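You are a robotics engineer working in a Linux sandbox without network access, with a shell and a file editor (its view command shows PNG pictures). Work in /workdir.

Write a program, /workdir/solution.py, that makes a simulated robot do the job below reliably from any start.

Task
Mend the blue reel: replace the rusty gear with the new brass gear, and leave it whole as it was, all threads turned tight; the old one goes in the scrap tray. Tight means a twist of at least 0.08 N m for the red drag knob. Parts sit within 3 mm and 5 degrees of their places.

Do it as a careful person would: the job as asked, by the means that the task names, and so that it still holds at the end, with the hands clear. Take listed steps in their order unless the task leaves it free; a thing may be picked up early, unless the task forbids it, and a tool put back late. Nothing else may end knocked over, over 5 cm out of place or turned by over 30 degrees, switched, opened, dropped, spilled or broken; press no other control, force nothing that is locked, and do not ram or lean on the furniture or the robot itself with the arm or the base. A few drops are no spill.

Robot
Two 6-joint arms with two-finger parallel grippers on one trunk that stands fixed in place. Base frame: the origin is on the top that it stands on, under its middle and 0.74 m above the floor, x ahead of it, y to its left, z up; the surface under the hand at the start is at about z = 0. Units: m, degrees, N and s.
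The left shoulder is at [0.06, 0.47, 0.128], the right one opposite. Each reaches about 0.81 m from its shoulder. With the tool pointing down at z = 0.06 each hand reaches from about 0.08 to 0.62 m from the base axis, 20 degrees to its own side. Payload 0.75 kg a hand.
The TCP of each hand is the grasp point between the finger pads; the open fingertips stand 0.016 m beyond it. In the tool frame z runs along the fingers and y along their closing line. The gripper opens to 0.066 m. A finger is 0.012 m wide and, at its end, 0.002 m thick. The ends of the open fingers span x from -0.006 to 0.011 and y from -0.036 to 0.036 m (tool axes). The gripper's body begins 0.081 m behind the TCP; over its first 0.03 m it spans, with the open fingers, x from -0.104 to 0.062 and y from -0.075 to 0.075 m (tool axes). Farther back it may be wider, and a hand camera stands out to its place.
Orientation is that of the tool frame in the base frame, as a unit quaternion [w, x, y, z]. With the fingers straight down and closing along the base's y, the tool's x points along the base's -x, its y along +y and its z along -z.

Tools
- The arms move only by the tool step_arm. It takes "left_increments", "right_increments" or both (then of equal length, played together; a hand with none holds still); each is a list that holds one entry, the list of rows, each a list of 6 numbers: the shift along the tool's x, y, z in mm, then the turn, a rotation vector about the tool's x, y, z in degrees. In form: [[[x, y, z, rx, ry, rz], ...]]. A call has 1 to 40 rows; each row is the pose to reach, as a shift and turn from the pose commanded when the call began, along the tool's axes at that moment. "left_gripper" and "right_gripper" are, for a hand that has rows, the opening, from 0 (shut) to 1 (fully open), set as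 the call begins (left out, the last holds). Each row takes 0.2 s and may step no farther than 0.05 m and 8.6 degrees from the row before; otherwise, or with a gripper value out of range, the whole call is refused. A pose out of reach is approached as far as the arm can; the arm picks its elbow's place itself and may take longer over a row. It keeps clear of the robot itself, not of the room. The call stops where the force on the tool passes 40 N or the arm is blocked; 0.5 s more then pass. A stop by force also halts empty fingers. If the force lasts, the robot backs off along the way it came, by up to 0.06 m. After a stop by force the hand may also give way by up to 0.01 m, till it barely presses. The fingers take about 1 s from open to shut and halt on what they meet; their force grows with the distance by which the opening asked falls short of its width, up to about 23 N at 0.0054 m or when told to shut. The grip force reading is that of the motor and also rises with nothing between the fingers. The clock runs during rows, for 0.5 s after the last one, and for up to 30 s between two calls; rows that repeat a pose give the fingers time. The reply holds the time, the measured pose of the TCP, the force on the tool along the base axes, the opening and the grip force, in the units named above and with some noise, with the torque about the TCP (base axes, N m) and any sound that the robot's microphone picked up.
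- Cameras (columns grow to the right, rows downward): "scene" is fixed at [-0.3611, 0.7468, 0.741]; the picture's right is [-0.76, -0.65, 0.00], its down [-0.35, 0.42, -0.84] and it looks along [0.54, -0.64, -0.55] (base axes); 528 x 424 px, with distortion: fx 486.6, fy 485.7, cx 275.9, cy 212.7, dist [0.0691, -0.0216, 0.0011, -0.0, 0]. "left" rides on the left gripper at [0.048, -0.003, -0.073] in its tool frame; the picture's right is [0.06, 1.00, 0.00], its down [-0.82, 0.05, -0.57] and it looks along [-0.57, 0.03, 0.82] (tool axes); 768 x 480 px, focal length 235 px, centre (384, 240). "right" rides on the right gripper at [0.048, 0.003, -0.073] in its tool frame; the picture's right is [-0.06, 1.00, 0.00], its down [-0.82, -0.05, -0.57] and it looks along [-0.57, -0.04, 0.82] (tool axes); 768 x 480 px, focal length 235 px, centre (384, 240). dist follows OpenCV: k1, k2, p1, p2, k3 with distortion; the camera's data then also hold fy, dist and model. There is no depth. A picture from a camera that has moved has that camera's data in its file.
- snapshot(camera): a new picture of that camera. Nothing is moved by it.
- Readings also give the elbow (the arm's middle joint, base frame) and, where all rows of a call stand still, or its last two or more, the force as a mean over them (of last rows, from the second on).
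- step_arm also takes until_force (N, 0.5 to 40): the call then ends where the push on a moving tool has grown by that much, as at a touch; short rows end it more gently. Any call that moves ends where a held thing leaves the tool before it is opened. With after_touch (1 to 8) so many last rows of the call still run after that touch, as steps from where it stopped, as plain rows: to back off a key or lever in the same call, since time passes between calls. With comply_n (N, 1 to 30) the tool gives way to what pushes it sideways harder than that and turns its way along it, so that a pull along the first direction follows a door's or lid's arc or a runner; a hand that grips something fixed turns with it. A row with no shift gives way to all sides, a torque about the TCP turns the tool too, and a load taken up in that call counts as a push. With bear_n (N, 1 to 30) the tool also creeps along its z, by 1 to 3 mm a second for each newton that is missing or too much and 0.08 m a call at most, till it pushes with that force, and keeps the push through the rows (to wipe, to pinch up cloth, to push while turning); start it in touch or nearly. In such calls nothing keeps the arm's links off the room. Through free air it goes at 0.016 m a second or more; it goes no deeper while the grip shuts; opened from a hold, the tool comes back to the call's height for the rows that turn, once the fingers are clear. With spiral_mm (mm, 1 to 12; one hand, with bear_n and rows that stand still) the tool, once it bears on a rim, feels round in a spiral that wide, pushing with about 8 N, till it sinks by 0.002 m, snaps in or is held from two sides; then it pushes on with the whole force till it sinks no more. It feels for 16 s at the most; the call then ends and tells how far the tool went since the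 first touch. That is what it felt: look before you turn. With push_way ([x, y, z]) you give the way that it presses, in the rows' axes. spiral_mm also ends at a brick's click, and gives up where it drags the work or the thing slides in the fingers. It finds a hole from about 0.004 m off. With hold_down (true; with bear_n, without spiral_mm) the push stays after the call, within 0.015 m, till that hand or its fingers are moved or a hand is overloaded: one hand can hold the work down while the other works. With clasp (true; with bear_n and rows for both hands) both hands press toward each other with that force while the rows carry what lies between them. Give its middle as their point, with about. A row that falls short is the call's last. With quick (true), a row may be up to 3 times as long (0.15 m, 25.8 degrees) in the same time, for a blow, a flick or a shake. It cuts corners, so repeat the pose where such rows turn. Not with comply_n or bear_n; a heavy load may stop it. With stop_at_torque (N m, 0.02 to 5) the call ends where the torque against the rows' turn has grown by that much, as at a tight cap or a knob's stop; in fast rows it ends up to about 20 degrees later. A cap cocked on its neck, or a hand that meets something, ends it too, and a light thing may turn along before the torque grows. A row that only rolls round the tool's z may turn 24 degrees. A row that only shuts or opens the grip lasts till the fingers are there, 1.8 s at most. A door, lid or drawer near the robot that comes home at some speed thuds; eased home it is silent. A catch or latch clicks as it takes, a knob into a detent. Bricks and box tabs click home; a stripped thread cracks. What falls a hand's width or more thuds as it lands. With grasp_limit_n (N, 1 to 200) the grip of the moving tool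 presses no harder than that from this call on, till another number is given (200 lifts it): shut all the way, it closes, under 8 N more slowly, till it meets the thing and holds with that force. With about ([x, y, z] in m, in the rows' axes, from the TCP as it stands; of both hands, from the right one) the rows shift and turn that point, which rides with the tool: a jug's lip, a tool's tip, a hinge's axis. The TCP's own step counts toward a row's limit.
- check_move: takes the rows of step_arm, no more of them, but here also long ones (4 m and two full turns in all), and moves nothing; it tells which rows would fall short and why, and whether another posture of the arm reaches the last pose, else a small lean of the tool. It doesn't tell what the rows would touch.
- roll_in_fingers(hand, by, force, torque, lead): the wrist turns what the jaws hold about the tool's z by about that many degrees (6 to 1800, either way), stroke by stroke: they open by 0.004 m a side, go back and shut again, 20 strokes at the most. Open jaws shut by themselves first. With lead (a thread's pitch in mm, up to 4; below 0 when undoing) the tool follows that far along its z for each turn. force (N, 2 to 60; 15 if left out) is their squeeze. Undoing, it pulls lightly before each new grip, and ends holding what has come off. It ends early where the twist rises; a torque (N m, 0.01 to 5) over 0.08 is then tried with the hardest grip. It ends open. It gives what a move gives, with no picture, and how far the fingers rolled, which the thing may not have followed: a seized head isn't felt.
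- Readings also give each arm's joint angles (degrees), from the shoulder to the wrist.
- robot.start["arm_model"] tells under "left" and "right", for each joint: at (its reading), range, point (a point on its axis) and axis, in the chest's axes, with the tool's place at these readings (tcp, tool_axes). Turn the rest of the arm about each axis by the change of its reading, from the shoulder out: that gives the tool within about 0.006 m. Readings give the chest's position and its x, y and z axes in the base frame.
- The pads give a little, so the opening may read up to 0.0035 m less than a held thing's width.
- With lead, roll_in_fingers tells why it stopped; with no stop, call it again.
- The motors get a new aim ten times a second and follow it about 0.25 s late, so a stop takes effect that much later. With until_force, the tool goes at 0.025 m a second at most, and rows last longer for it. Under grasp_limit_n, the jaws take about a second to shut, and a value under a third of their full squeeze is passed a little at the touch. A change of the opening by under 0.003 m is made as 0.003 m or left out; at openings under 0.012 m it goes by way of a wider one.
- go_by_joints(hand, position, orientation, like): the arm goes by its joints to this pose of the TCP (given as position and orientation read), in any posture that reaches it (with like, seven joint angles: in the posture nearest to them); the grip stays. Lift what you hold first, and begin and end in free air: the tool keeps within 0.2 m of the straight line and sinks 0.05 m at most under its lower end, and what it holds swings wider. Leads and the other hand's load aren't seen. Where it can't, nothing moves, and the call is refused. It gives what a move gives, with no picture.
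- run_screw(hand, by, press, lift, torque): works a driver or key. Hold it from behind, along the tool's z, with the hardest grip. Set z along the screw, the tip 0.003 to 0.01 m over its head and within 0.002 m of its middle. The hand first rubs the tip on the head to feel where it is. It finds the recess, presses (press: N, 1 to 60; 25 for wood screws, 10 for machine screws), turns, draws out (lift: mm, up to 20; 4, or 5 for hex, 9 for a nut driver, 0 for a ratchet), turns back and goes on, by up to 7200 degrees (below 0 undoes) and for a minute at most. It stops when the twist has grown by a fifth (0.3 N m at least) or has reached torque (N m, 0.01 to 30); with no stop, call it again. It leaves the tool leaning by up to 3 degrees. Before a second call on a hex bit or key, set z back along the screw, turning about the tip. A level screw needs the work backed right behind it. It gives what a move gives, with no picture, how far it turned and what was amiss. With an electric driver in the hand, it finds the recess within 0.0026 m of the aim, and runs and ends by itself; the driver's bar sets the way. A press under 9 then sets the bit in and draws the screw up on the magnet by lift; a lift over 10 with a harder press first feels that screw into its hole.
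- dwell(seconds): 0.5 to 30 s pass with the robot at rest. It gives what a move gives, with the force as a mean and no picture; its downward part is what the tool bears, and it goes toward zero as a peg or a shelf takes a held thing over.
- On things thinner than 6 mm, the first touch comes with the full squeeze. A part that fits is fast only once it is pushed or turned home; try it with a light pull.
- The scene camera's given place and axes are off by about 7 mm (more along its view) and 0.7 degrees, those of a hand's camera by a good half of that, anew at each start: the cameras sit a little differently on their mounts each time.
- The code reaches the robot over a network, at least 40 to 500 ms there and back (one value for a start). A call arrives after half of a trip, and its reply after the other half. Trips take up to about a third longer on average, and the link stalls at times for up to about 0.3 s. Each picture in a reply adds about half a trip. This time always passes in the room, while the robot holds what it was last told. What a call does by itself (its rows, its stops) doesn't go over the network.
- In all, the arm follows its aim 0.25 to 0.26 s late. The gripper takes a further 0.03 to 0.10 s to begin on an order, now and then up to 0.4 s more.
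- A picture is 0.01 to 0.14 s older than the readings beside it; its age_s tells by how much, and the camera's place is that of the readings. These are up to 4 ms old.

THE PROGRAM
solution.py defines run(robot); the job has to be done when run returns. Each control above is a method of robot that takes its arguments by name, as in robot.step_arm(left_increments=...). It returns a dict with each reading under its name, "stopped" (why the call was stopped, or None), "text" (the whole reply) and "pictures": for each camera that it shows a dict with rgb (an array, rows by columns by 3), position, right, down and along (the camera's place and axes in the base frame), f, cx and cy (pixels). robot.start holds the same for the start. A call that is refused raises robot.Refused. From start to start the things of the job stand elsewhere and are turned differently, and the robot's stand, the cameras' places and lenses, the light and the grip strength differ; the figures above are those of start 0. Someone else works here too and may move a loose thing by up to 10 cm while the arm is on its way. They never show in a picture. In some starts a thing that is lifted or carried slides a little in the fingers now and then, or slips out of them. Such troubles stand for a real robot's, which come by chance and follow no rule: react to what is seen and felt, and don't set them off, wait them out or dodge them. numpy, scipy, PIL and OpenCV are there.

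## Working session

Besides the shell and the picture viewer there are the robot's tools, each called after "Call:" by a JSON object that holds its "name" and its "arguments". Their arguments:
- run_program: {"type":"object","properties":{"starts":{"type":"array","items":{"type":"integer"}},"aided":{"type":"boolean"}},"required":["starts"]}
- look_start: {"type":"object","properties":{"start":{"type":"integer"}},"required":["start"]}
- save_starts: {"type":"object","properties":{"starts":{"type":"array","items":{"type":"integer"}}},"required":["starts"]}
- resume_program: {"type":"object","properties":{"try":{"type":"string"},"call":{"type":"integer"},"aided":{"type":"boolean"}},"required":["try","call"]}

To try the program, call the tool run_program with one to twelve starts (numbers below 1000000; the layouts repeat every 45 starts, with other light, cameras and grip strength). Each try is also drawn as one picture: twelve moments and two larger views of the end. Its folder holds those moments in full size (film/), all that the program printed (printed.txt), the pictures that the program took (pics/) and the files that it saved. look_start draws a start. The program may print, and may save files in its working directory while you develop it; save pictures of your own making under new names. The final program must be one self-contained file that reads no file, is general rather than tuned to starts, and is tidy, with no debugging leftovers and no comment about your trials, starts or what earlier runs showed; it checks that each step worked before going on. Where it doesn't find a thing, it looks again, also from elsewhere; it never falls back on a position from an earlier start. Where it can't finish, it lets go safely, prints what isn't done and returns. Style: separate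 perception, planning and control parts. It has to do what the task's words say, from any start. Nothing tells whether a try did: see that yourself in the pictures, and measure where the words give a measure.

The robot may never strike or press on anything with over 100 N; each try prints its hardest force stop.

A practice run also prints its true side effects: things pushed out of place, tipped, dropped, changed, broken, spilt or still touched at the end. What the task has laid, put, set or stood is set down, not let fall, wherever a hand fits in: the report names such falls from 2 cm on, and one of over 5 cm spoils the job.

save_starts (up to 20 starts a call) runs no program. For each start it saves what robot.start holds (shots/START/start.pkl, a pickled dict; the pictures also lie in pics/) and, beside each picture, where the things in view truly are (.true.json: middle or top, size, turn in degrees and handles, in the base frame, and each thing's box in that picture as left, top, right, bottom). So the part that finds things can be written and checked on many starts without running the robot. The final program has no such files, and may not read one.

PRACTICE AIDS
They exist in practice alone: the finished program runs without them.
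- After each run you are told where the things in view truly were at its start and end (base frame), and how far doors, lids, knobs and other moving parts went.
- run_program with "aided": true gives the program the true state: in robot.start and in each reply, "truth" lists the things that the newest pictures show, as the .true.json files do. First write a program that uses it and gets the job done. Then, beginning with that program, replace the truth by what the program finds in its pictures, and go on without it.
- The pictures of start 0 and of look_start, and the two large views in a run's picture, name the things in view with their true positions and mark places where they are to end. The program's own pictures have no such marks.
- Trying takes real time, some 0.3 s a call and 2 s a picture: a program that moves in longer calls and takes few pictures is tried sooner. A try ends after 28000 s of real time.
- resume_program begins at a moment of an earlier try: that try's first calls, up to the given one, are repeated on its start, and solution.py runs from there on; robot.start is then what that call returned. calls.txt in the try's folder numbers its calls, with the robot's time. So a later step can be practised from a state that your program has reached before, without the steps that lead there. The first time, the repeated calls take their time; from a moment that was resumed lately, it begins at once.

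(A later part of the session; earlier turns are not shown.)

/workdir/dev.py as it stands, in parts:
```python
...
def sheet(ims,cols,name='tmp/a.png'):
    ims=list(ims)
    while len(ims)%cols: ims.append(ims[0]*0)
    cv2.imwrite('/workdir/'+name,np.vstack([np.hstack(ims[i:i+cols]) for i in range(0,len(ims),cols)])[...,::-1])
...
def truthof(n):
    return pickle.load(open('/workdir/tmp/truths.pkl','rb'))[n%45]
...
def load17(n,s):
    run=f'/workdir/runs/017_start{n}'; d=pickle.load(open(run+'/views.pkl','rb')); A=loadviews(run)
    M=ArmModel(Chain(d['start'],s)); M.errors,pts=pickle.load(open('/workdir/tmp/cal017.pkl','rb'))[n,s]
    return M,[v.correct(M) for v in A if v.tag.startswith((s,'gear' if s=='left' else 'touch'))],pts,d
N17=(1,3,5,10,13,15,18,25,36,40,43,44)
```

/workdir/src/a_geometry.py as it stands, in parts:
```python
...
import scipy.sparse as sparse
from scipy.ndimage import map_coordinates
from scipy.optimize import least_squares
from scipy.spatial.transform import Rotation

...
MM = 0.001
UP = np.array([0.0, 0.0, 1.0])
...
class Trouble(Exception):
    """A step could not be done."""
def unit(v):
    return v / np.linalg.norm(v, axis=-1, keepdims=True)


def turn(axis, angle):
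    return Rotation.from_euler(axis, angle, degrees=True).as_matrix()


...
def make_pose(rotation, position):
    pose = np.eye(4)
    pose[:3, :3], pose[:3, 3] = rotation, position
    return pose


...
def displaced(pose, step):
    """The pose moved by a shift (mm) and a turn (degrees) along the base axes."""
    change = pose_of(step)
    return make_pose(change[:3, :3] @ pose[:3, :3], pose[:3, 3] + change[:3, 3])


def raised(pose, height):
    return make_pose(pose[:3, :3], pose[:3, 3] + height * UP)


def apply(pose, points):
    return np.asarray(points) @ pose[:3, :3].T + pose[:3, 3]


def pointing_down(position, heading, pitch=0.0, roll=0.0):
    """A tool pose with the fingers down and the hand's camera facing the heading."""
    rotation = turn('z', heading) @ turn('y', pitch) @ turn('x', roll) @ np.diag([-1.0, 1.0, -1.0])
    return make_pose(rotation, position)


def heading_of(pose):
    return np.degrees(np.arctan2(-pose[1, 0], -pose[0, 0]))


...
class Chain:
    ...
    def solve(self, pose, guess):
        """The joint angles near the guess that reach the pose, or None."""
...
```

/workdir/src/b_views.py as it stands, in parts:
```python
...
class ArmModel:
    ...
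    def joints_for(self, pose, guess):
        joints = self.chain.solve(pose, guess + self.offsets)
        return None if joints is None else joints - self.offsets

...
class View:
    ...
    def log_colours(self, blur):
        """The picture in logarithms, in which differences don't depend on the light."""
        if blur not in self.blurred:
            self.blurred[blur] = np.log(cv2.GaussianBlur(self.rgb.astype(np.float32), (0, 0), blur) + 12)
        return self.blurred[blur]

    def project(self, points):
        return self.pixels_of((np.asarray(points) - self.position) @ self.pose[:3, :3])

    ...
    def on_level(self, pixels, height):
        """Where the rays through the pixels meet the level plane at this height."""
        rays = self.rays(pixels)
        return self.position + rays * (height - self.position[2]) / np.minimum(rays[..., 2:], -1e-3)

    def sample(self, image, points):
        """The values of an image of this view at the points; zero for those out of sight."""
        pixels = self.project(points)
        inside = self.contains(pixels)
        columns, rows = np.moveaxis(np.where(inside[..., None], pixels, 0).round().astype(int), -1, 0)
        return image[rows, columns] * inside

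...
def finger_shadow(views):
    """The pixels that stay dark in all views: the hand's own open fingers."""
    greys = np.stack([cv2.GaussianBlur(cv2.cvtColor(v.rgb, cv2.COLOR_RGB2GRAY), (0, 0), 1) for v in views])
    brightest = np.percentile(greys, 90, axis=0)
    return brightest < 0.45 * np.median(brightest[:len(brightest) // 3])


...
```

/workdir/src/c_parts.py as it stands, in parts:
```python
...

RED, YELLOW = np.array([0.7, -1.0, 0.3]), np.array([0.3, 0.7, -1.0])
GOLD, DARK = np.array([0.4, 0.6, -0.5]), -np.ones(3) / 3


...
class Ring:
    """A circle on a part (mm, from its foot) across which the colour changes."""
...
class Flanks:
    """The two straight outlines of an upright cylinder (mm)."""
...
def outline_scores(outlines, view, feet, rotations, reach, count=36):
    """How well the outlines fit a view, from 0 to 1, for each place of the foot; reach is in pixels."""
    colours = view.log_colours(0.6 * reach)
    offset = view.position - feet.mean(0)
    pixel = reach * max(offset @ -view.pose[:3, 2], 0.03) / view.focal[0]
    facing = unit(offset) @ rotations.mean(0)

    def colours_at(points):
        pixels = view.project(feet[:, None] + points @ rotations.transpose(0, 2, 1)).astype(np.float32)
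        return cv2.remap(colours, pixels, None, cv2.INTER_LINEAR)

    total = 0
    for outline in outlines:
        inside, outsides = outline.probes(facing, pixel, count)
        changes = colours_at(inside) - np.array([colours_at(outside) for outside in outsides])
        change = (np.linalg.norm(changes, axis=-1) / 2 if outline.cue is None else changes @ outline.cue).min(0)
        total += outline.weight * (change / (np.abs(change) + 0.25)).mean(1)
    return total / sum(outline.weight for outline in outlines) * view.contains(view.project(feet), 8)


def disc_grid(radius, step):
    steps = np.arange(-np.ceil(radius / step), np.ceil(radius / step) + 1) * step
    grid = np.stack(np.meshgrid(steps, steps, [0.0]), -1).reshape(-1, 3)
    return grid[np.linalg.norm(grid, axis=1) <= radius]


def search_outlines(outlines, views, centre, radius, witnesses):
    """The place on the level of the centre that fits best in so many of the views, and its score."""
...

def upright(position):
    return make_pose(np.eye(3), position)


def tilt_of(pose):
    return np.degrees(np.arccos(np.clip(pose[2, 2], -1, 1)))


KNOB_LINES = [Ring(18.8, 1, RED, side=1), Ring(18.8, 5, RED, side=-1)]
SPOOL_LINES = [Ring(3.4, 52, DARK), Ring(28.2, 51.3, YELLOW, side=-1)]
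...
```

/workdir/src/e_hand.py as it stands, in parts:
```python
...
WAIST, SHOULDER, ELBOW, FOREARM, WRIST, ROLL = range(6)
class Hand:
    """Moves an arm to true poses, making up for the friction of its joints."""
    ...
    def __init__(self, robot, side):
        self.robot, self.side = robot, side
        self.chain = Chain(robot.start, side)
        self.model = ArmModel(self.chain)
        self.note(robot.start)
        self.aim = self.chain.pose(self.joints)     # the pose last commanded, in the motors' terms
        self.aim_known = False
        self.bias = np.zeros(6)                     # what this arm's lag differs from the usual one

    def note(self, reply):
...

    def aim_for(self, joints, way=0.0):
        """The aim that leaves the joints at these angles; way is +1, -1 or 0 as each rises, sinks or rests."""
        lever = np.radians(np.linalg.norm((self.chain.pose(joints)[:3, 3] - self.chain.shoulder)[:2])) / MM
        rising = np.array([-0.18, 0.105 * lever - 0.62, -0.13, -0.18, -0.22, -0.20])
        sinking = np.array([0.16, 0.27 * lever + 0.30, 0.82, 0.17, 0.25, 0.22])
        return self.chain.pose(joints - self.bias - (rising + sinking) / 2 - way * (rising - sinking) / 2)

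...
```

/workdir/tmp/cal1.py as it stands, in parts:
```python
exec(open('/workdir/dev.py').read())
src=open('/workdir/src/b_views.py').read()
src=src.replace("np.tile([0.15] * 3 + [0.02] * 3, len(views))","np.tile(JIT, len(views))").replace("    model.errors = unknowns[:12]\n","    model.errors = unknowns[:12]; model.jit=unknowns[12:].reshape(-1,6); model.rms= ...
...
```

View /workdir/tmp/a.png

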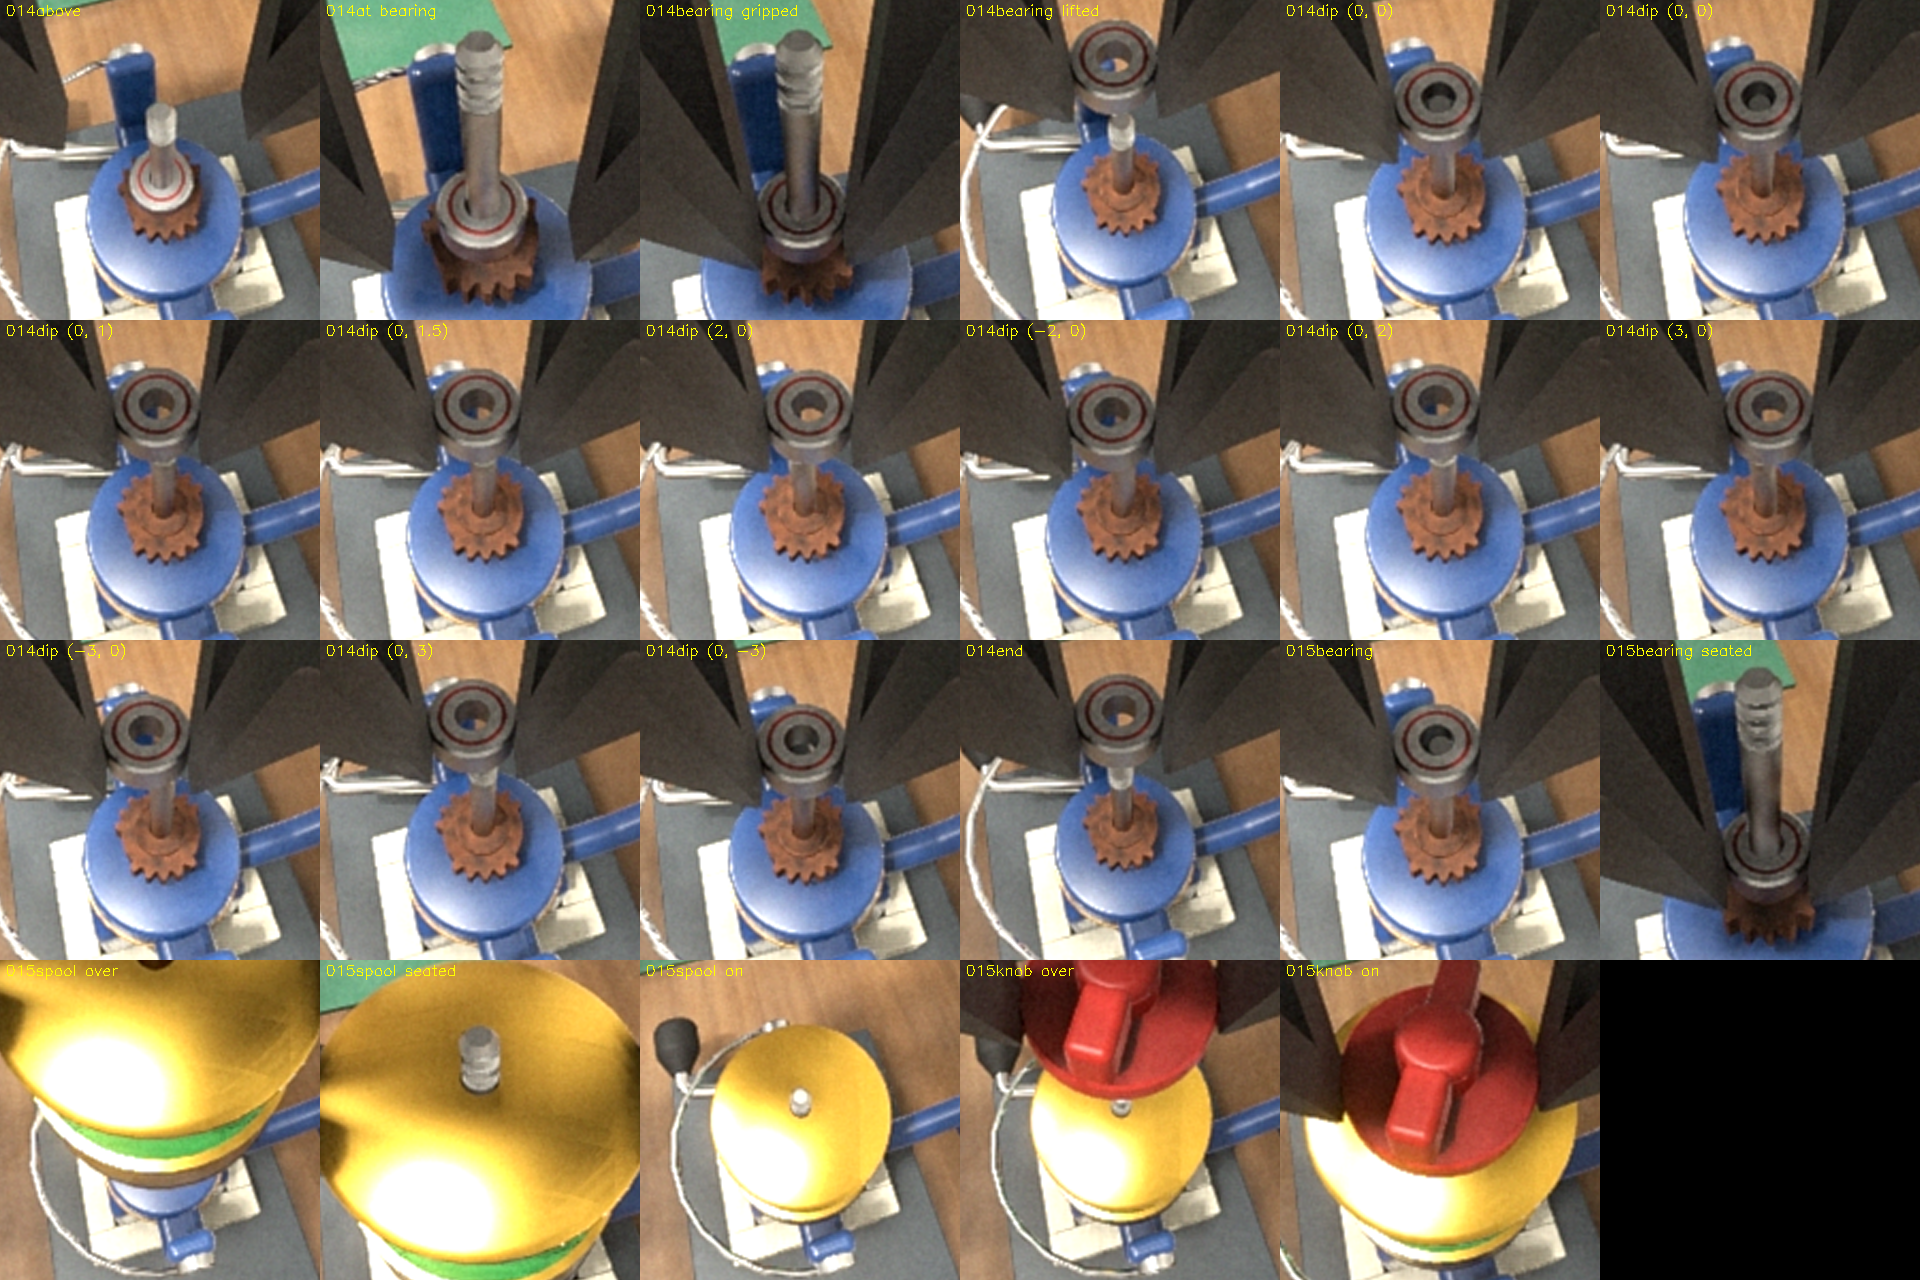

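```bash
cd /workdir && python - <<'E'
import pickle,numpy as np
st=pickle.load(open('shots/0/start.pkl','rb')); print(st['arm_model']['right']['range'])
E
python - <<'E'
s=open('/workdir/src/c_parts.py').read()
s=s.replace('''RED, YELLOW = np.array([0.7, -1.0, 0.3]), np.array([0.3, 0.7, -1.0])
GOLD, DARK = np.array([0.4, 0.6, -0.5]), -np.ones(3) / 3
''','''# Cues: weights for the logarithms of red, green and blue, and for colourfulness.
RED = np.array([0.7, -1.0, 0.3, 0.0])
YELLOW = np.array([0.3, 0.7, -1.0, 0.0])
GOLD = np.array([0.4, 0.6, -0.5, 0.0])
RUST = np.array([0.8, -0.4, -0.6, 0.0])
DARK = np.array([-1.0, -1.0, -1.0, 0.0]) / 3
GREY = np.array([0.0, 0.0, 0.0, -1.5])
''')
i=s.index('def upright(position)')
s=s[:i]+'''@dataclass(frozen=True, eq=False)
class Part:
    """A part of the reel. Heights count from its foot."""
    name: str
    radius: float
    height: float
    hold: float         # the height at which the pads take it
    seat: float         # how far below the shaft's tip its foot lies when fitted
    mouth: float        # the height at which its bore begins
    outlines: tuple
    good_fit: float     # the score from which its outlines count as seen

    @property
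    def opening(self):
        return min(2 * self.radius + 0.018, 0.066)


KNOB = Part('drag knob', 0.019, 0.019, 0.007, 0.011, 0.0,
            (Ring(18.8, 1, RED, side=1), Ring(18.8, 5, RED, side=-1)), 0.35)
SPOOL = Part('spool', 0.0285, 0.052, 0.039, 0.063, 0.022,
             (Ring(3.4, 52, DARK), Ring(28.2, 51.3, YELLOW, side=-1)), 0.3)
BEARING = Part('bearing', 0.0085, 0.008, 0.0065, 0.049, 0.0,
               (Ring(6.1, 8, RED, thin=True, weight=3), Ring(8.4, 7.5, side=-1)), 0.17)
RUSTY_GEAR = Part('rusty gear', 0.012, 0.011, 0.0075, 0.060, 0.0,
                  (Ring(3.1, 11, DARK), Ring(11.5, 8, RUST, ragged=0.9, weight=1.5)), 0.25)
BRASS_GEAR = Part('brass gear', 0.012, 0.011, 0.0075, 0.060, 0.0,
                  (Ring(3.1, 11, DARK), Ring(12, 8, GOLD, ragged=0.9, weight=1.5)), 0.4)

# The outlines of the shaft, counted from its tip: bare, and with the spool on.
BARE_SHAFT = (Flanks(2.8, -36, -2, GREY), Flanks(2.8, -36, -2), Ring(2.4, -0.7, GREY, side=-1))
SHAFT_IN_SPOOL = (Flanks(2.8, -10, -2, GREY), Ring(2.4, -0.7, GREY, side=-1), Ring(28.2, -11.7, YELLOW, side=-1))


'''
open('/workdir/src/c_parts.py','w').write(s)

s=open('/workdir/src/a_geometry.py').read()
s=s.replace('''def apply(pose, points):''','''def upright(position):
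    return make_pose(np.eye(3), position)


def tilt_of(pose):
    return np.degrees(np.arccos(np.clip(pose[2, 2], -1, 1)))


def apply(pose, points):''')
s=s.replace("from scipy.ndimage import map_coordinates\nfrom scipy.optimize import least_squares\n","from scipy.ndimage import distance_transform_edt, map_coordinates, maximum_filter\n")
open('/workdir/src/a_geometry.py','w').write(s)

s=open('/workdir/src/b_views.py').read()
s=s.replace('''        """The picture in logarithms, in which differences don't depend on the light."""
        if blur not in self.blurred:
            self.blurred[blur] = np.log(cv2.GaussianBlur(self.rgb.astype(np.float32), (0, 0), blur) + 12)
''','''        """The logarithms of the colours, whose differences don't depend on the light, and their spread."""
        if blur not in self.blurred:
            logs = np.log(cv2.GaussianBlur(self.rgb.astype(np.float32), (0, 0), blur) + 12)
            self.blurred[blur] = np.dstack([logs, logs.std(-1) * np.float32(1.7)])
''')
open('/workdir/src/b_views.py','w').write(s)
s=open('/workdir/src/c_parts.py').read()
s=s.replace("change = (np.linalg.norm(changes, axis=-1) / 2 if outline.cue is None else changes @ outline.cue).min(0)",
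"change = np.linalg.norm(changes[..., :3], axis=-1) / 2 if outline.cue is None else changes @ outline.cue\n        change = change.min(0)")
open('/workdir/src/c_parts.py','w').write(s)
E
cat > src/c_table.py <<'E'
# =============================================================================
# Perception: the bench, its free room and the tray
# =============================================================================

def tints(view):
    colours = view.log_colours(1.0)
    return colours[..., 0:2] - colours[..., 1:3]


class Bench:
    """What a hand's views show of the bench. The room in front of bare wood or mat is free."""

    WOOD, MAT, PLAIN = 1, 2, 3
    TRAY_SIZE, TRAY_FLOOR, TRAY_HEIGHT = np.array([0.12, 0.10]), 0.004, 0.022

    def __init__(self, views, points):
        self.views = list(views)
        samples = np.concatenate([tints(view)[::6, ::6][view.rgb[::6, ::6].mean(-1) > 70] for view in views])
        self.neutral = np.zeros(2)      # the tint that grey things have in this camera
        for reach in (0.18, 0.12, 0.08, 0.08, 0.06):
            near = np.linalg.norm(samples - self.neutral, axis=1) < reach
            self.neutral = np.median(samples[near], axis=0) if near.any() else self.neutral
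        self.labels = [self.label(view) for view in views]
        heights = points[np.abs(points[:, 2]) < 0.01, 2]
        self.level = np.median(np.r_[heights, 0.002, 0.002])

    def label(self, view):
        """Which pixels show wood, mat or something plain grey; the others are zero."""
        red, yellow = np.moveaxis(tints(view) - self.neutral, -1, 0)
        wood = (red > 0.1) & (red < 0.42) & (yellow > 0.08) & (yellow < 0.42) & (np.abs(yellow - red) < 0.16)
        mat = (red < -0.15) & (yellow > 0.03) & (yellow < 0.35)
        bare = cv2.morphologyEx((wood | mat).astype(np.uint8), cv2.MORPH_CLOSE, np.ones((5, 5), np.uint8))
        bare = cv2.morphologyEx(bare, cv2.MORPH_OPEN, np.ones((9, 9), np.uint8)) > 0
        plain = (np.hypot(red, yellow) < 0.2) & (view.rgb.mean(-1) > 55)
        return np.select([bare & (red < 0), bare, plain], [self.MAT, self.WOOD, self.PLAIN]).astype(np.uint8)

    def seen_at(self, points):
        return np.array([view.sample(labels, points) for view, labels in zip(self.views, self.labels)])

    def is_free(self, points):
        seen = self.seen_at(points)
        return ((seen == self.WOOD) | (seen == self.MAT)).any(0)

    def is_wood(self, points):
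        seen = self.seen_at(points)
        return (seen == self.WOOD).sum(0) > 2 * (seen == self.MAT).sum(0)

    def find_tray(self, views, around, reach, reel):
        """The middle of the tray's floor: a grey oblong with bare bench round it; and how well it fits."""
        cell = 3 * MM
        steps = np.arange(-reach - 0.1, reach + 0.1, cell)
        grid = np.stack(np.meshgrid(around[0] + steps, around[1] + steps, self.level + self.TRAY_HEIGHT / 2), -1)[:, :, 0]
        seen = np.array([view.sample(self.label(view), grid) for view in views])
        plain, known = (seen == self.PLAIN).sum(0), (seen > 0).sum(0)
        greyness = ((2 * plain - known) / np.maximum(known, 1)).astype(np.float32)
        offsets = np.stack(np.meshgrid(*[np.arange(-33, 34) * cell] * 2), -1)
        scores = []
        for angle in range(0, 180, 6):
            beyond = (np.abs(offsets @ turn('z', angle)[:2, :2]) - self.TRAY_SIZE / 2).max(-1)
            inside, rim = (beyond < 0) & (beyond > -0.03), (beyond > 0) & (beyond < 0.015)
            scores.append(cv2.filter2D(greyness, -1, (inside / inside.sum() - rim / rim.sum()) / 2))
        scores = np.max(scores, 0) * (np.linalg.norm(grid[..., :2] - reel[:2], axis=-1) > 0.08)
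        best = np.unravel_index(scores.argmax(), scores.shape)
        return np.r_[grid[best][:2], self.level + self.TRAY_FLOOR], scores[best]


E
cat > src/d_plan.py <<'E'
# =============================================================================
# Planning: grasps and places with room for the hand
# =============================================================================

PAD = np.array([1.5, 0.0, 11.0]) * MM       # the point between the pads that takes a part, in the tool frame
HOVER = 0.06


class Room:
    """How far each place over the bench is from the things that stand on it."""

    CORNER, CELL, SHAPE = np.array([-0.15, -0.75, 0.008]), np.array([0.006, 0.006, 0.01]), (130, 250, 28)

    def __init__(self, bench):
        self.grid = self.CORNER + np.moveaxis(np.indices(self.SHAPE), 0, -1) * self.CELL
        self.solid = ~bench.is_free(self.grid)
        for level in range(12, self.SHAPE[2]):      # up here little is seen, but nothing floats
            self.solid[:, :, level] &= self.solid[:, :, level - 1]
        self.distances = None

    def update(self, freed=(), taken=()):
        """Work out the distances with some upright cylinders (foot, radius, height) left out or added."""
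        solid = self.solid.copy()
        for value, cylinders in ((False, freed), (True, taken)):
            for foot, radius, height in cylinders:
                inside = np.linalg.norm(self.grid[:, :, 0, :2] - foot[:2], axis=-1) < radius
                solid[inside[..., None] & (self.grid[..., 2] < foot[2] + height)] = value
        self.distances = distance_transform_edt(~solid, sampling=self.CELL) - self.CELL[0] / 2

    def clearance(self, points):
        """The least distance of a cloud of points, or of each of several, from anything."""
        cells = np.moveaxis((points - self.CORNER) / self.CELL, -1, 0)
        above = np.maximum(cells[2] - self.SHAPE[2] + 1, 0) * self.CELL[2]
        return (map_coordinates(self.distances, cells, order=1, mode='nearest') + above).min(-1)


def hand_hull(gap):
    """Points on the fingers and on the underside of the gripper's body, in the tool frame."""
    fingers = [[x, side * (gap / 2 + thickness), 0.016 - depth]
               for depth in (0.0, 0.015, 0.03, 0.045, 0.06, 0.078) for side in (-1, 1)
               for x in (-0.004 - 0.17 * depth, 0.009 + 0.17 * depth) for thickness in (0.002, 0.003 + 0.45 * depth)]
    body = [[x, y, z] for x in np.linspace(-0.104, 0.062, 8) for y in np.linspace(-0.075, 0.075, 7)
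            for z in (-0.081, -0.115) if z > -0.1 or abs(y) > 0.07 or x < -0.1 or x > 0.06]
    return np.array(fingers + body)


def grasp_pose(part, pose, heading, lean):
    """The tool pose that holds a part standing at this pose."""
    rotation = pose[:3, :3] @ pointing_down(np.zeros(3), heading, -lean)[:3, :3]
    return make_pose(rotation, apply(pose, part.hold * UP) - rotation @ PAD)


def choose_grasp(hand, room, part, pose, leans, spins=np.arange(-160, 161, 16)):
    """The reachable grasp with the most room, and its lean; earlier leans are preferred."""
    hull, bearing = hand_hull(part.opening), hand.bearing(pose[:3, 3])
    options = []
    for rank, lean in enumerate(leans):
        for spin in spins:
            grasp = grasp_pose(part, pose, bearing + spin, lean)
            clearance = room.clearance(apply(grasp, hull))
            merit = min(clearance, 0.025) + min(clearance, 0.006) * 4 - abs(spin) * 6e-5 - 0.022 * (rank > 0) - rank * MM
            options.append((merit, grasp, lean))
    for _, grasp, lean in sorted(options, key=lambda option: -option[0]):
        if hand.can_reach(grasp) and hand.can_reach(raised(grasp, HOVER)):
            return grasp, lean
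    raise Trouble(f'the {hand.side} hand cannot reach the {part.name}')


def choose_place(hand, room, bench, part, lean, near):
    """A grasp pose that sets the part on bare wood with room round it, not far from a point; and the part's foot."""
    feet = np.r_[hand.chain.shoulder[:2], bench.level] + disc_grid(0.5, 0.012)
    feet = feet[(feet[:, 0] > 0.02) & (feet[:, 0] < 0.4)]
    angles = np.radians(np.arange(0, 360, 30))
    rim = np.c_[np.cos(angles), np.sin(angles), 0 * angles]
    feet = feet[bench.is_wood(feet[:, None] + rim * (part.radius + 0.012)).all(1)]
    own_room = room.clearance(feet[:, None] + rim * part.radius)
    feet, own_room = feet[own_room > 0.008], own_room[own_room > 0.008]
    bearings, options = np.array([hand.bearing(foot) for foot in feet]), []
    for heading in range(-180, 180, 15):
        hull = apply(grasp_pose(part, np.eye(4), heading, lean), hand_hull(part.opening))
        clearance = np.minimum(room.clearance(feet[:, None] + hull), own_room)
        spin = np.abs((heading - bearings + 180) % 360 - 180)
        merit = np.minimum(clearance, 0.022) - 0.025 * np.linalg.norm((feet - near)[:, :2], axis=1) - 4e-5 * spin
        options += [(merit[k], heading, feet[k]) for k in np.nonzero((clearance > 0.004) & (spin < 150))[0]]
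    for _, heading, foot in sorted(options, key=lambda option: -option[0])[:1500]:
        grasp = grasp_pose(part, upright(foot), heading, lean)
        if hand.can_reach(grasp) and hand.can_reach(raised(grasp, HOVER)):
            return grasp, foot
    raise Trouble(f'there is no free place for the {part.name}')


def choose_viewpoints(hand, room, grasp):
    """Three poses over a grasp from which the part is seen from the left, the right and the middle."""
    hull, sideways = hand_hull(hand.FULL_GAP), unit(grasp[:3, 1] * [1, 1, 0])
    poses = []
    for side in (-1, 1):
        for shift, height in ((0.04, 0.07), (0.04, 0.1), (0.025, 0.07), (0.04, 0.13), (0.04, 0.17), (0.0, 0.09)):
            pose = displaced(grasp, np.r_[side * shift * sideways + height * UP, 0, 0, 0] / MM)
            if room.clearance(apply(pose, hull)) > 0.01 and hand.can_reach(pose):
                poses.append(pose)
                break
    return poses + [raised(grasp, HOVER)]


E
python - <<'E'
s=open('/workdir/src/e_hand.py').read()
s=s.replace('''        self.aim_known = False
        self.bias = np.zeros(6)                     # what this arm's lag differs from the usual one
''','''        self.aim_known = False
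''')
s=s.replace("joints - self.bias - (rising","joints - (rising")
s=s.replace('''    def aim_for(self''','''    def solve(self, pose):
        """The joint angles of the usual posture for a pose, or None."""
        bearing = self.bearing(pose[:3, 3])
        spin = (bearing - heading_of(pose) + 180) % 360 - 180
        joints = self.model.joints_for(pose, np.array([bearing, 10, 90, 0, 75, spin]))
        if joints is None or (np.minimum(joints - self.chain.limits[:, 0], self.chain.limits[:, 1] - joints) < 3).any():
            return None
        return joints if abs(joints[FOREARM]) < 70 and joints[ELBOW] > 25 else None

    def can_reach(self, pose):
        return self.solve(pose) is not None

    def aim_for(self''')
open('/workdir/src/e_hand.py','w').write(s)
E
cat > tmp/p1.py <<'E'
exec(open('/workdir/dev.py').read())
ims=[]
def mk(d,s,M):
    class Fake: start=d['start']
    H=Hand(Fake,s); H.model=M; return H
for n in N17:
  for s in ('left','right'):
    t0=time.time(); M,V,pts,d=load17(n,s); V=[v for v in V if v.tag.startswith(s)]; B=Bench(V,pts); R=Room(B); H=mk(d,s,M); th=truthof(n); reel=np.array(th['gold spool']['centre']); t1=time.time()
    im=np.stack([~R.solid[:,:,k] for k in (0,5,11)],-1).astype(np.uint8)*200+30; im=cv2.resize(im,None,fx=3,fy=3,interpolation=cv2.INTER_NEAREST)
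    def px(p): c=(p-R.CORNER)/R.CELL; return (int(c[1]*3+1),int(c[0]*3+1))
    def draw(g,part,col):
        for p in apply(g,hand_hull(part.opening)): cv2.circle(im,px(p),1,col,-1)
    out=[]
    if s=='right':
        tray,sc=B.find_tray(V,np.array([.15,-.25]),.25,reel); out+=['tray',((tray-th['scrap tray']['centre'])*1e3).round(0)[:2],'%.2f'%sc]; taken=[]
        for part,col in ((KNOB,(255,0,0)),(SPOOL,(160,120,0)),(BEARING,(0,0,0))):
            R.update(taken=taken); g,f=choose_place(H,R,B,part,0,reel); out+=[f[:2].round(2),'%.0f'%(1e3*R.clearance(apply(g,hand_hull(part.opening)))),len(choose_viewpoints(H,R,g))]
            taken.append((f,part.radius,part.height)); draw(g,part,col); cv2.circle(im,px(f),int(part.radius*500),col,2)
        R.update([(tray,.085,.12)],taken); g,l=choose_grasp(H,R,RUSTY_GEAR,upright(tray),(0,-10,-20)); draw(g,RUSTY_GEAR,(0,120,0)); out+=['lean',l,'%.0f'%(1e3*R.clearance(apply(g,hand_hull(.042))))]
        im=im[:,:450]
    else:
        f,sc=search_outlines(BRASS_GEAR.outlines,V,np.array([.2,.2,.003]),.3,2); R.update([(f,.02,.03)])
        g,l=choose_grasp(H,R,BRASS_GEAR,upright(f),(22,0,-15)); draw(g,BRASS_GEAR,(0,120,0)); out+=['lean',l,'spin %.0f'%(H.solve(g)[5]),'%.0f'%(1e3*R.clearance(apply(g,hand_hull(.042)))),len(choose_viewpoints(H,R,g))]
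        g,f=choose_place(H,R,B,BRASS_GEAR,22,f); out+=[f.round(2)]; draw(g,BRASS_GEAR,(255,0,0)); im=im[:,300:]
    print(n,s[0],*out,'%.1f %.1f s'%(t1-t0,time.time()-t1)); ims.append(cv2.resize(im[::-1,::-1],None,fx=.7,fy=.7,interpolation=cv2.INTER_AREA))
sheet(ims,6)
E
python tmp/p1.py
```

```text
[[-175.0, 175.0], [-104.0, 70.0], [0.0, 0.0], [2.0, 178.0], [-175.0, 175.0], [-105.0, 126.0], [-175.0, 175.0]]
1 l lean 22 spin -27 11 3 [0.34 0.11 0.  ] 0.9 1.9 s
1 r tray [-4.  1.] 0.68 [ 0.22 -0.48] 20 3 [ 0.19 -0.18] 23 3 [ 0.24 -0.43] 22 3 lean 0 12 1.0 1.2 s
3 l lean 22 spin 142 11 3 [0.26 0.35 0.  ] 0.8 1.8 s
3 r tray [ 6. -3.] 0.70 [ 0.22 -0.34] 23 3 [ 0.23 -0.41] 24 3 [ 0.24 -0.28] 18 3 lean 0 21 1.0 1.3 s
5 l lean -15 spin 20 32 3 [ 0.23  0.3  -0.  ] 0.8 1.8 s
5 r tray [2. 0.] 0.76 [ 0.22 -0.25] 27 3 [ 0.28 -0.03] 23 3 [ 0.19 -0.3 ] 25 3 lean 0 38 1.0 1.3 s
10 l lean 0 spin 65 18 3 [0.23 0.29 0.  ] 0.9 1.8 s
10 r tray [-6.  2.] 0.67 [ 0.29 -0.03] 23 3 [ 0.22 -0.3 ] 23 3 [ 0.23 -0.  ] 15 3 lean 0 17 1.0 1.3 s
13 l lean 0 spin -1 -3 1 [ 0.24  0.29 -0.  ] 0.8 2.0 s
13 r tray [7. 1.] 0.74 [ 0.23 -0.34] 16 3 [ 0.24 -0.27] 18 3 [ 0.24 -0.39] 12 3 lean 0 23 1.1 1.3 s
15 l lean -15 spin 51 -3 1 [ 0.22  0.16 -0.  ] 0.8 2.1 s
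15 r tray [ 8. -1.] 0.70 [ 0.22 -0.47] 17 3 [ 0.22 -0.35] 11 3 [ 0.28 -0.48] 19 3 lean 0 24 1.0 1.2 s
18 l lean 0 spin 3 -3 1 [0.24 0.11 0.01] 0.8 2.1 s
18 r tray [0. 1.] 0.77 [ 0.24 -0.21] 16 3 [ 0.24 -0.29] 23 3 [ 0.24 -0.36] 21 3 lean 0 18 1.1 1.4 s
25 l lean 22 spin 5 -3 1 [0.29 0.11 0.  ] 0.8 2.0 s
25 r tray [ 5. -1.] 0.75 [ 0.23 -0.23] 17 3 [ 0.19 -0.17] 21 3 [ 0.22 -0.28] 17 3 lean 0 29 1.0 1.2 s
36 l lean 22 spin 1 69 3 [0.32 0.31 0.01] 0.8 1.7 s
36 r tray [-9.  6.] 0.78 [ 0.24 -0.33] 22 3 [ 0.23 -0.24] 22 3 [ 0.19 -0.34] 14 3 lean 0 38 1.0 1.1 s
40 l lean 22 spin 2 -3 2 [0.29 0.13 0.  ] 0.7 1.8 s
40 r tray [5. 2.] 0.76 [ 0.22 -0.47] 21 3 [ 0.23 -0.3 ] 22 3 [ 0.24 -0.39] 20 3 lean 0 19 1.0 1.2 s
43 l lean -15 spin 150 8 2 [ 0.26  0.11 -0.  ] 0.8 1.8 s
43 r tray [-4.  7.] 0.74 [ 0.2  -0.47] 17 3 [ 0.22 -0.19] 21 3 [ 0.22 -0.34] 15 3 lean 0 46 1.0 1.0 s
44 l lean 22 spin 0 57 3 [0.25 0.27 0.  ] 0.8 1.8 s
44 r tray [ 8. -2.] 0.74 [ 0.24 -0.45] 22 3 [ 0.08 -0.27] 20 3 [ 0.26 -0.4 ] 21 3 lean 0 36 1.0 1.2 s
```

View /workdir/tmp/a.png

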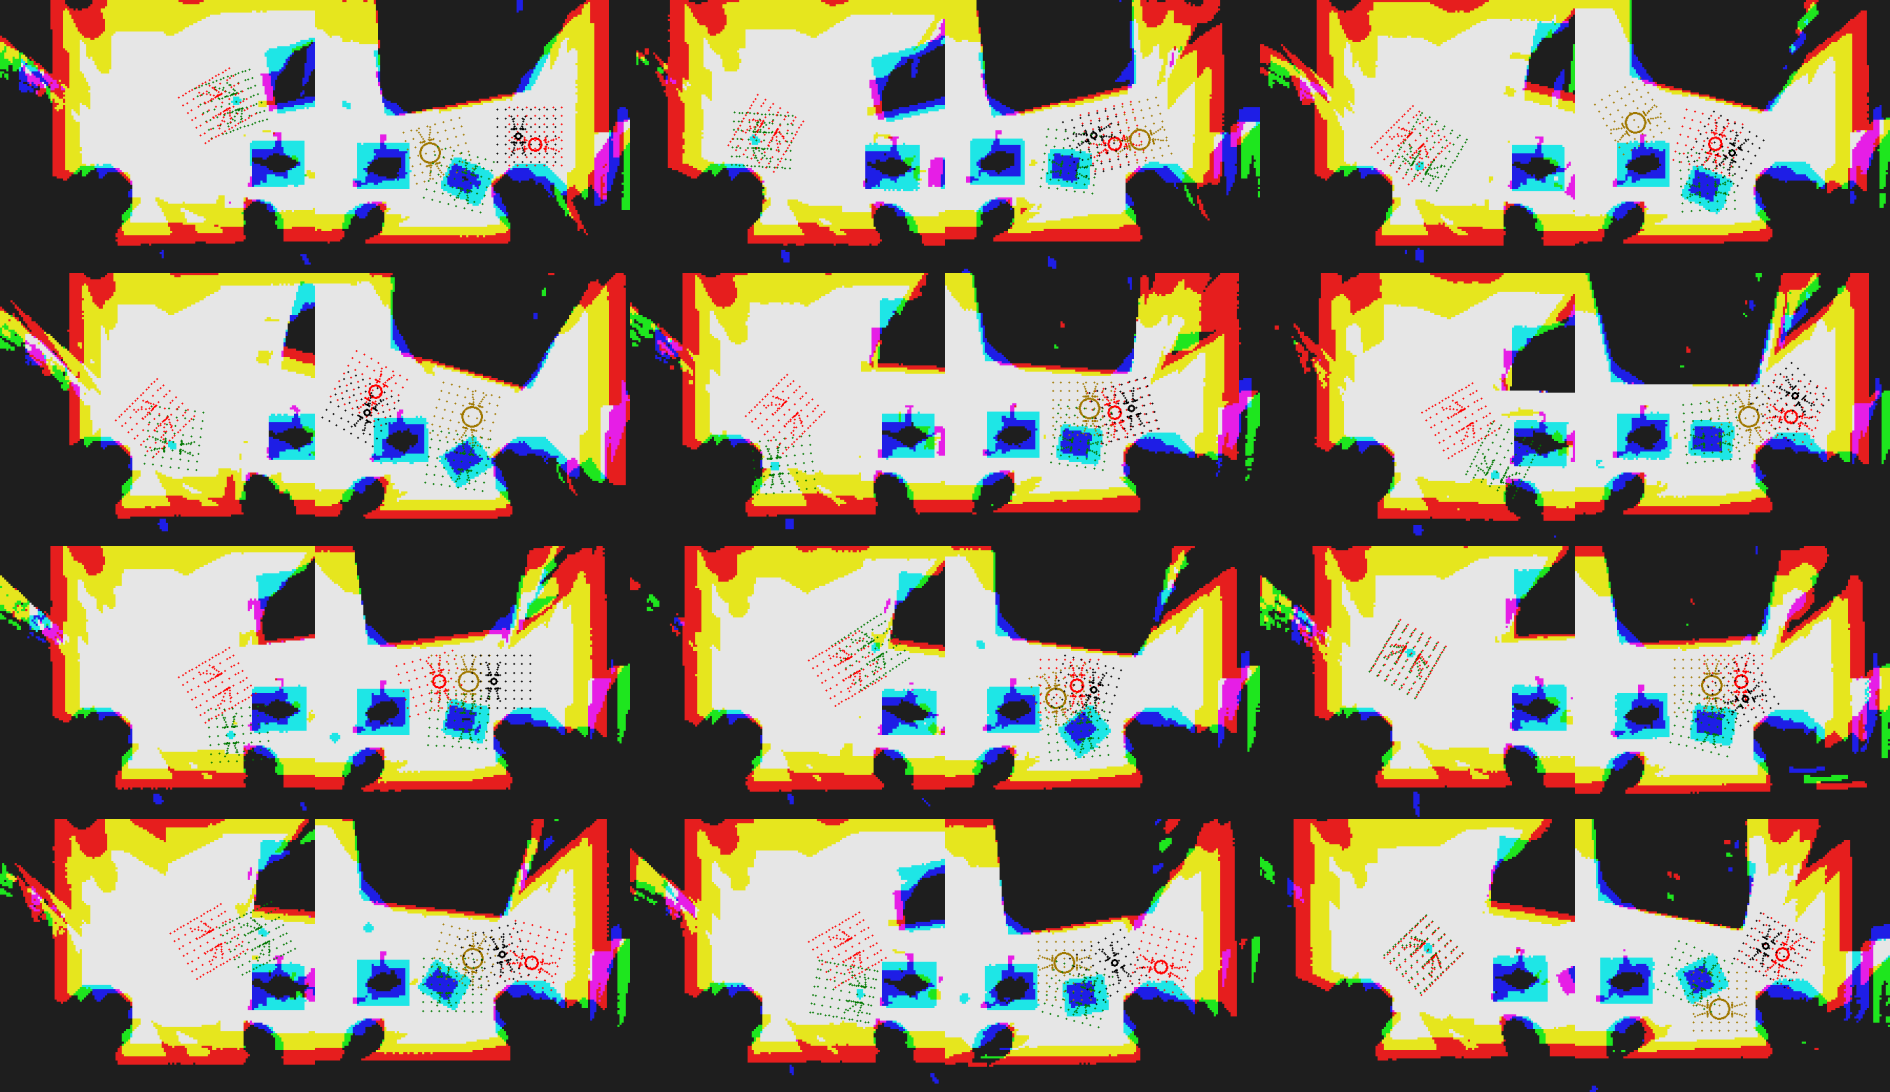

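```bash
cd /workdir && python - <<'E'
s=open('/workdir/src/c_table.py').read()
s=s.replace('''    WOOD, MAT, PLAIN = 1, 2, 3
''','''    UNSEEN, WOOD, MAT, PLAIN, OTHER = range(5)
''')
s=s.replace('''        self.views = list(views)
        samples''','''        self.fingers = cv2.dilate(finger_shadow(views).astype(np.uint8), np.ones((9, 9), np.uint8)) > 0
        samples''')
s=s.replace('''        self.labels = [self.label(view) for view in views]
''','''        self.sights = [(view, self.label(view)) for view in views]
''')
s=s.replace('''        """Which pixels show wood, mat or something plain grey; the others are zero."""''','''        """What each pixel shows: wood, mat, something plain grey or something else."""''')
s=s.replace('''        return np.select([bare & (red < 0), bare, plain], [self.MAT, self.WOOD, self.PLAIN]).astype(np.uint8)

    def seen_at(self, points):
        return np.array([view.sample(labels, points) for view, labels in zip(self.views, self.labels)])

    def is_free(self, points):
        seen = self.seen_at(points)
        return ((seen == self.WOOD) | (seen == self.MAT)).any(0)
''','''        return np.select([self.fingers, bare & (red < 0), bare, plain],
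                         [self.UNSEEN, self.MAT, self.WOOD, self.PLAIN], self.OTHER).astype(np.uint8)

    def add(self, view):
        self.sights.append((view, self.label(view)))

    def seen_at(self, points):
        return np.array([view.sample(labels, points) for view, labels in self.sights])

    def is_bare(self, points):
        return np.isin(self.seen_at(points), (self.WOOD, self.MAT)).any(0)

    def solid_cells(self, grid):
        """Which points of a grid (x, y, height) may be filled: never seen through, and standing or hiding bench."""
        floor = self.is_bare(grid[:, :, 0])
        cell = grid[1, 1, 0, :2] - grid[0, 0, 0, :2]
        free, hiding = np.zeros((2,) + grid.shape[:3], bool)
        for view, labels in self.sights:
            seen = view.sample(labels, grid)
            free |= np.isin(seen, (self.WOOD, self.MAT))
            other = seen >= self.PLAIN
            behind = view.on_level(view.project(grid[other]), self.level)[:, :2]
            hiding[other] |= map_coordinates(floor, ((behind - grid[0, 0, 0, :2]) / cell).T, order=0)
        solid = ~free
        for level in range(1, grid.shape[2]):
            overhang = maximum_filter(solid[:, :, level - 1], 21 if grid[0, 0, level, 2] < 0.14 else 3)
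            solid[:, :, level] &= solid[:, :, level - 1] | (overhang & hiding[:, :, level])
        return solid
''')
s=s.replace("plain, known = (seen == self.PLAIN).sum(0), (seen > 0).sum(0)","plain, known = (seen == self.PLAIN).sum(0), np.isin(seen, (self.WOOD, self.MAT, self.PLAIN)).sum(0)")
open('/workdir/src/c_table.py','w').write(s)
s=open('/workdir/src/d_plan.py').read()
s=s.replace('''        self.solid = ~bench.is_free(self.grid)
        for level in range(12, self.SHAPE[2]):      # up here little is seen, but nothing floats
            self.solid[:, :, level] &= self.solid[:, :, level - 1]
''','''        self.solid = bench.solid_cells(self.grid)
''')
s=s.replace("disc_grid(0.5, 0.012)","disc_grid(0.37, 0.012)")
s=s.replace("merit = np.minimum(clearance, 0.022) - 0.025 * np.linalg.norm((feet - near)[:, :2], axis=1) - 4e-5 * spin",
"merit = (np.minimum(clearance, 0.022) + 0.3 * np.minimum(own_room, 0.045) - 4e-5 * spin\n                 - 0.02 * np.linalg.norm((feet - near)[:, :2], axis=1))")
open('/workdir/src/d_plan.py','w').write(s)
E
python tmp/p1.py
```

```text
1 l lean 22 spin -27 9 3 [0.29 0.18 0.  ] 1.2 1.9 s
1 r tray [-4.  1.] 0.68 [ 0.23 -0.47] 23 1 [ 0.23 -0.39] 23 3 [ 0.29 -0.51] 23 1 lean 0 8 1.4 1.1 s
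3 l lean 22 spin 142 11 3 [0.26 0.35 0.  ] 1.1 1.9 s
3 r tray [ 6. -3.] 0.71 [ 0.23 -0.4 ] 22 2 [ 0.34 -0.47] 22 3 [ 0.04 -0.28] 23 2 lean 0 20 1.3 1.2 s
5 l lean 22 spin 132 15 3 [ 0.23  0.3  -0.  ] 1.1 1.8 s
5 r tray [2. 0.] 0.76 [ 0.22 -0.25] 27 3 [ 0.24 -0.18] 22 3 [ 0.19 -0.31] 21 3 lean 0 30 1.3 1.0 s
10 l lean 22 spin 1 15 3 [0.23 0.29 0.  ] 1.0 1.7 s
10 r tray [-6.  2.] 0.67 [ 0.2  -0.24] 16 2 [ 0.22 -0.31] 16 2 [ 0.02 -0.19] 8 1 lean 0 17 1.2 1.0 s
13 l lean -15 spin -1 0 2 [ 0.24  0.29 -0.  ] 1.0 1.7 s
13 r tray [7. 1.] 0.75 [ 0.24 -0.45] 22 3 [ 0.23 -0.35] 22 3 [ 0.04 -0.24] 14 1 lean 0 22 1.2 1.0 s
15 l lean -15 spin 51 -3 1 [ 0.23  0.19 -0.  ] 1.0 1.9 s
15 r tray [ 8. -1.] 0.71 [ 0.24 -0.46] 28 3 [ 0.02 -0.24] 27 3 [ 0.31 -0.49] 25 3 lean 0 24 1.3 1.0 s
18 l lean 0 spin 3 -3 1 [0.24 0.16 0.01] 1.0 1.7 s
18 r tray [0. 1.] 0.77 [ 0.23 -0.42] 22 3 [ 0.25 -0.34] 24 3 [ 0.24 -0.22] 17 2 lean 0 18 1.2 1.0 s
25 l lean 22 spin 5 -3 1 [0.25 0.16 0.  ] 1.0 1.6 s
25 r tray [ 5. -1.] 0.75 [ 0.23 -0.22] 13 2 [ 0.22 -0.34] 12 3 [ 0.23 -0.46] 17 1 lean 0 28 1.2 0.9 s
36 l lean 22 spin 1 69 3 [0.32 0.31 0.01] 1.0 1.6 s
36 r tray [-9.  6.] 0.78 [ 0.24 -0.23] 18 2 [ 0.23 -0.34] 25 3 [ 0.22 -0.47] 23 1 lean 0 41 1.2 1.0 s
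40 l lean 22 spin 2 -3 1 [0.25 0.18 0.  ] 1.0 1.7 s
40 r tray [5. 2.] 0.77 [ 0.24 -0.47] 26 1 [ 0.23 -0.35] 22 3 [ 0.04 -0.28] 23 3 lean 0 19 1.2 1.0 s
43 l lean 22 spin 62 4 1 [ 0.25  0.18 -0.  ] 1.0 1.6 s
43 r tray [-4.  7.] 0.75 [ 0.23 -0.46] 19 1 [ 0.22 -0.19] 20 3 [ 0.02 -0.27] 15 3 lean 0 46 1.2 0.9 s
44 l lean 22 spin 0 61 3 [0.25 0.27 0.  ] 1.0 1.6 s
44 r tray [ 8. -2.] 0.74 [ 0.05 -0.27] 24 2 [ 0.25 -0.42] 30 2 [ 0.31 -0.47] 28 3 lean 0 34 1.2 0.9 s
```

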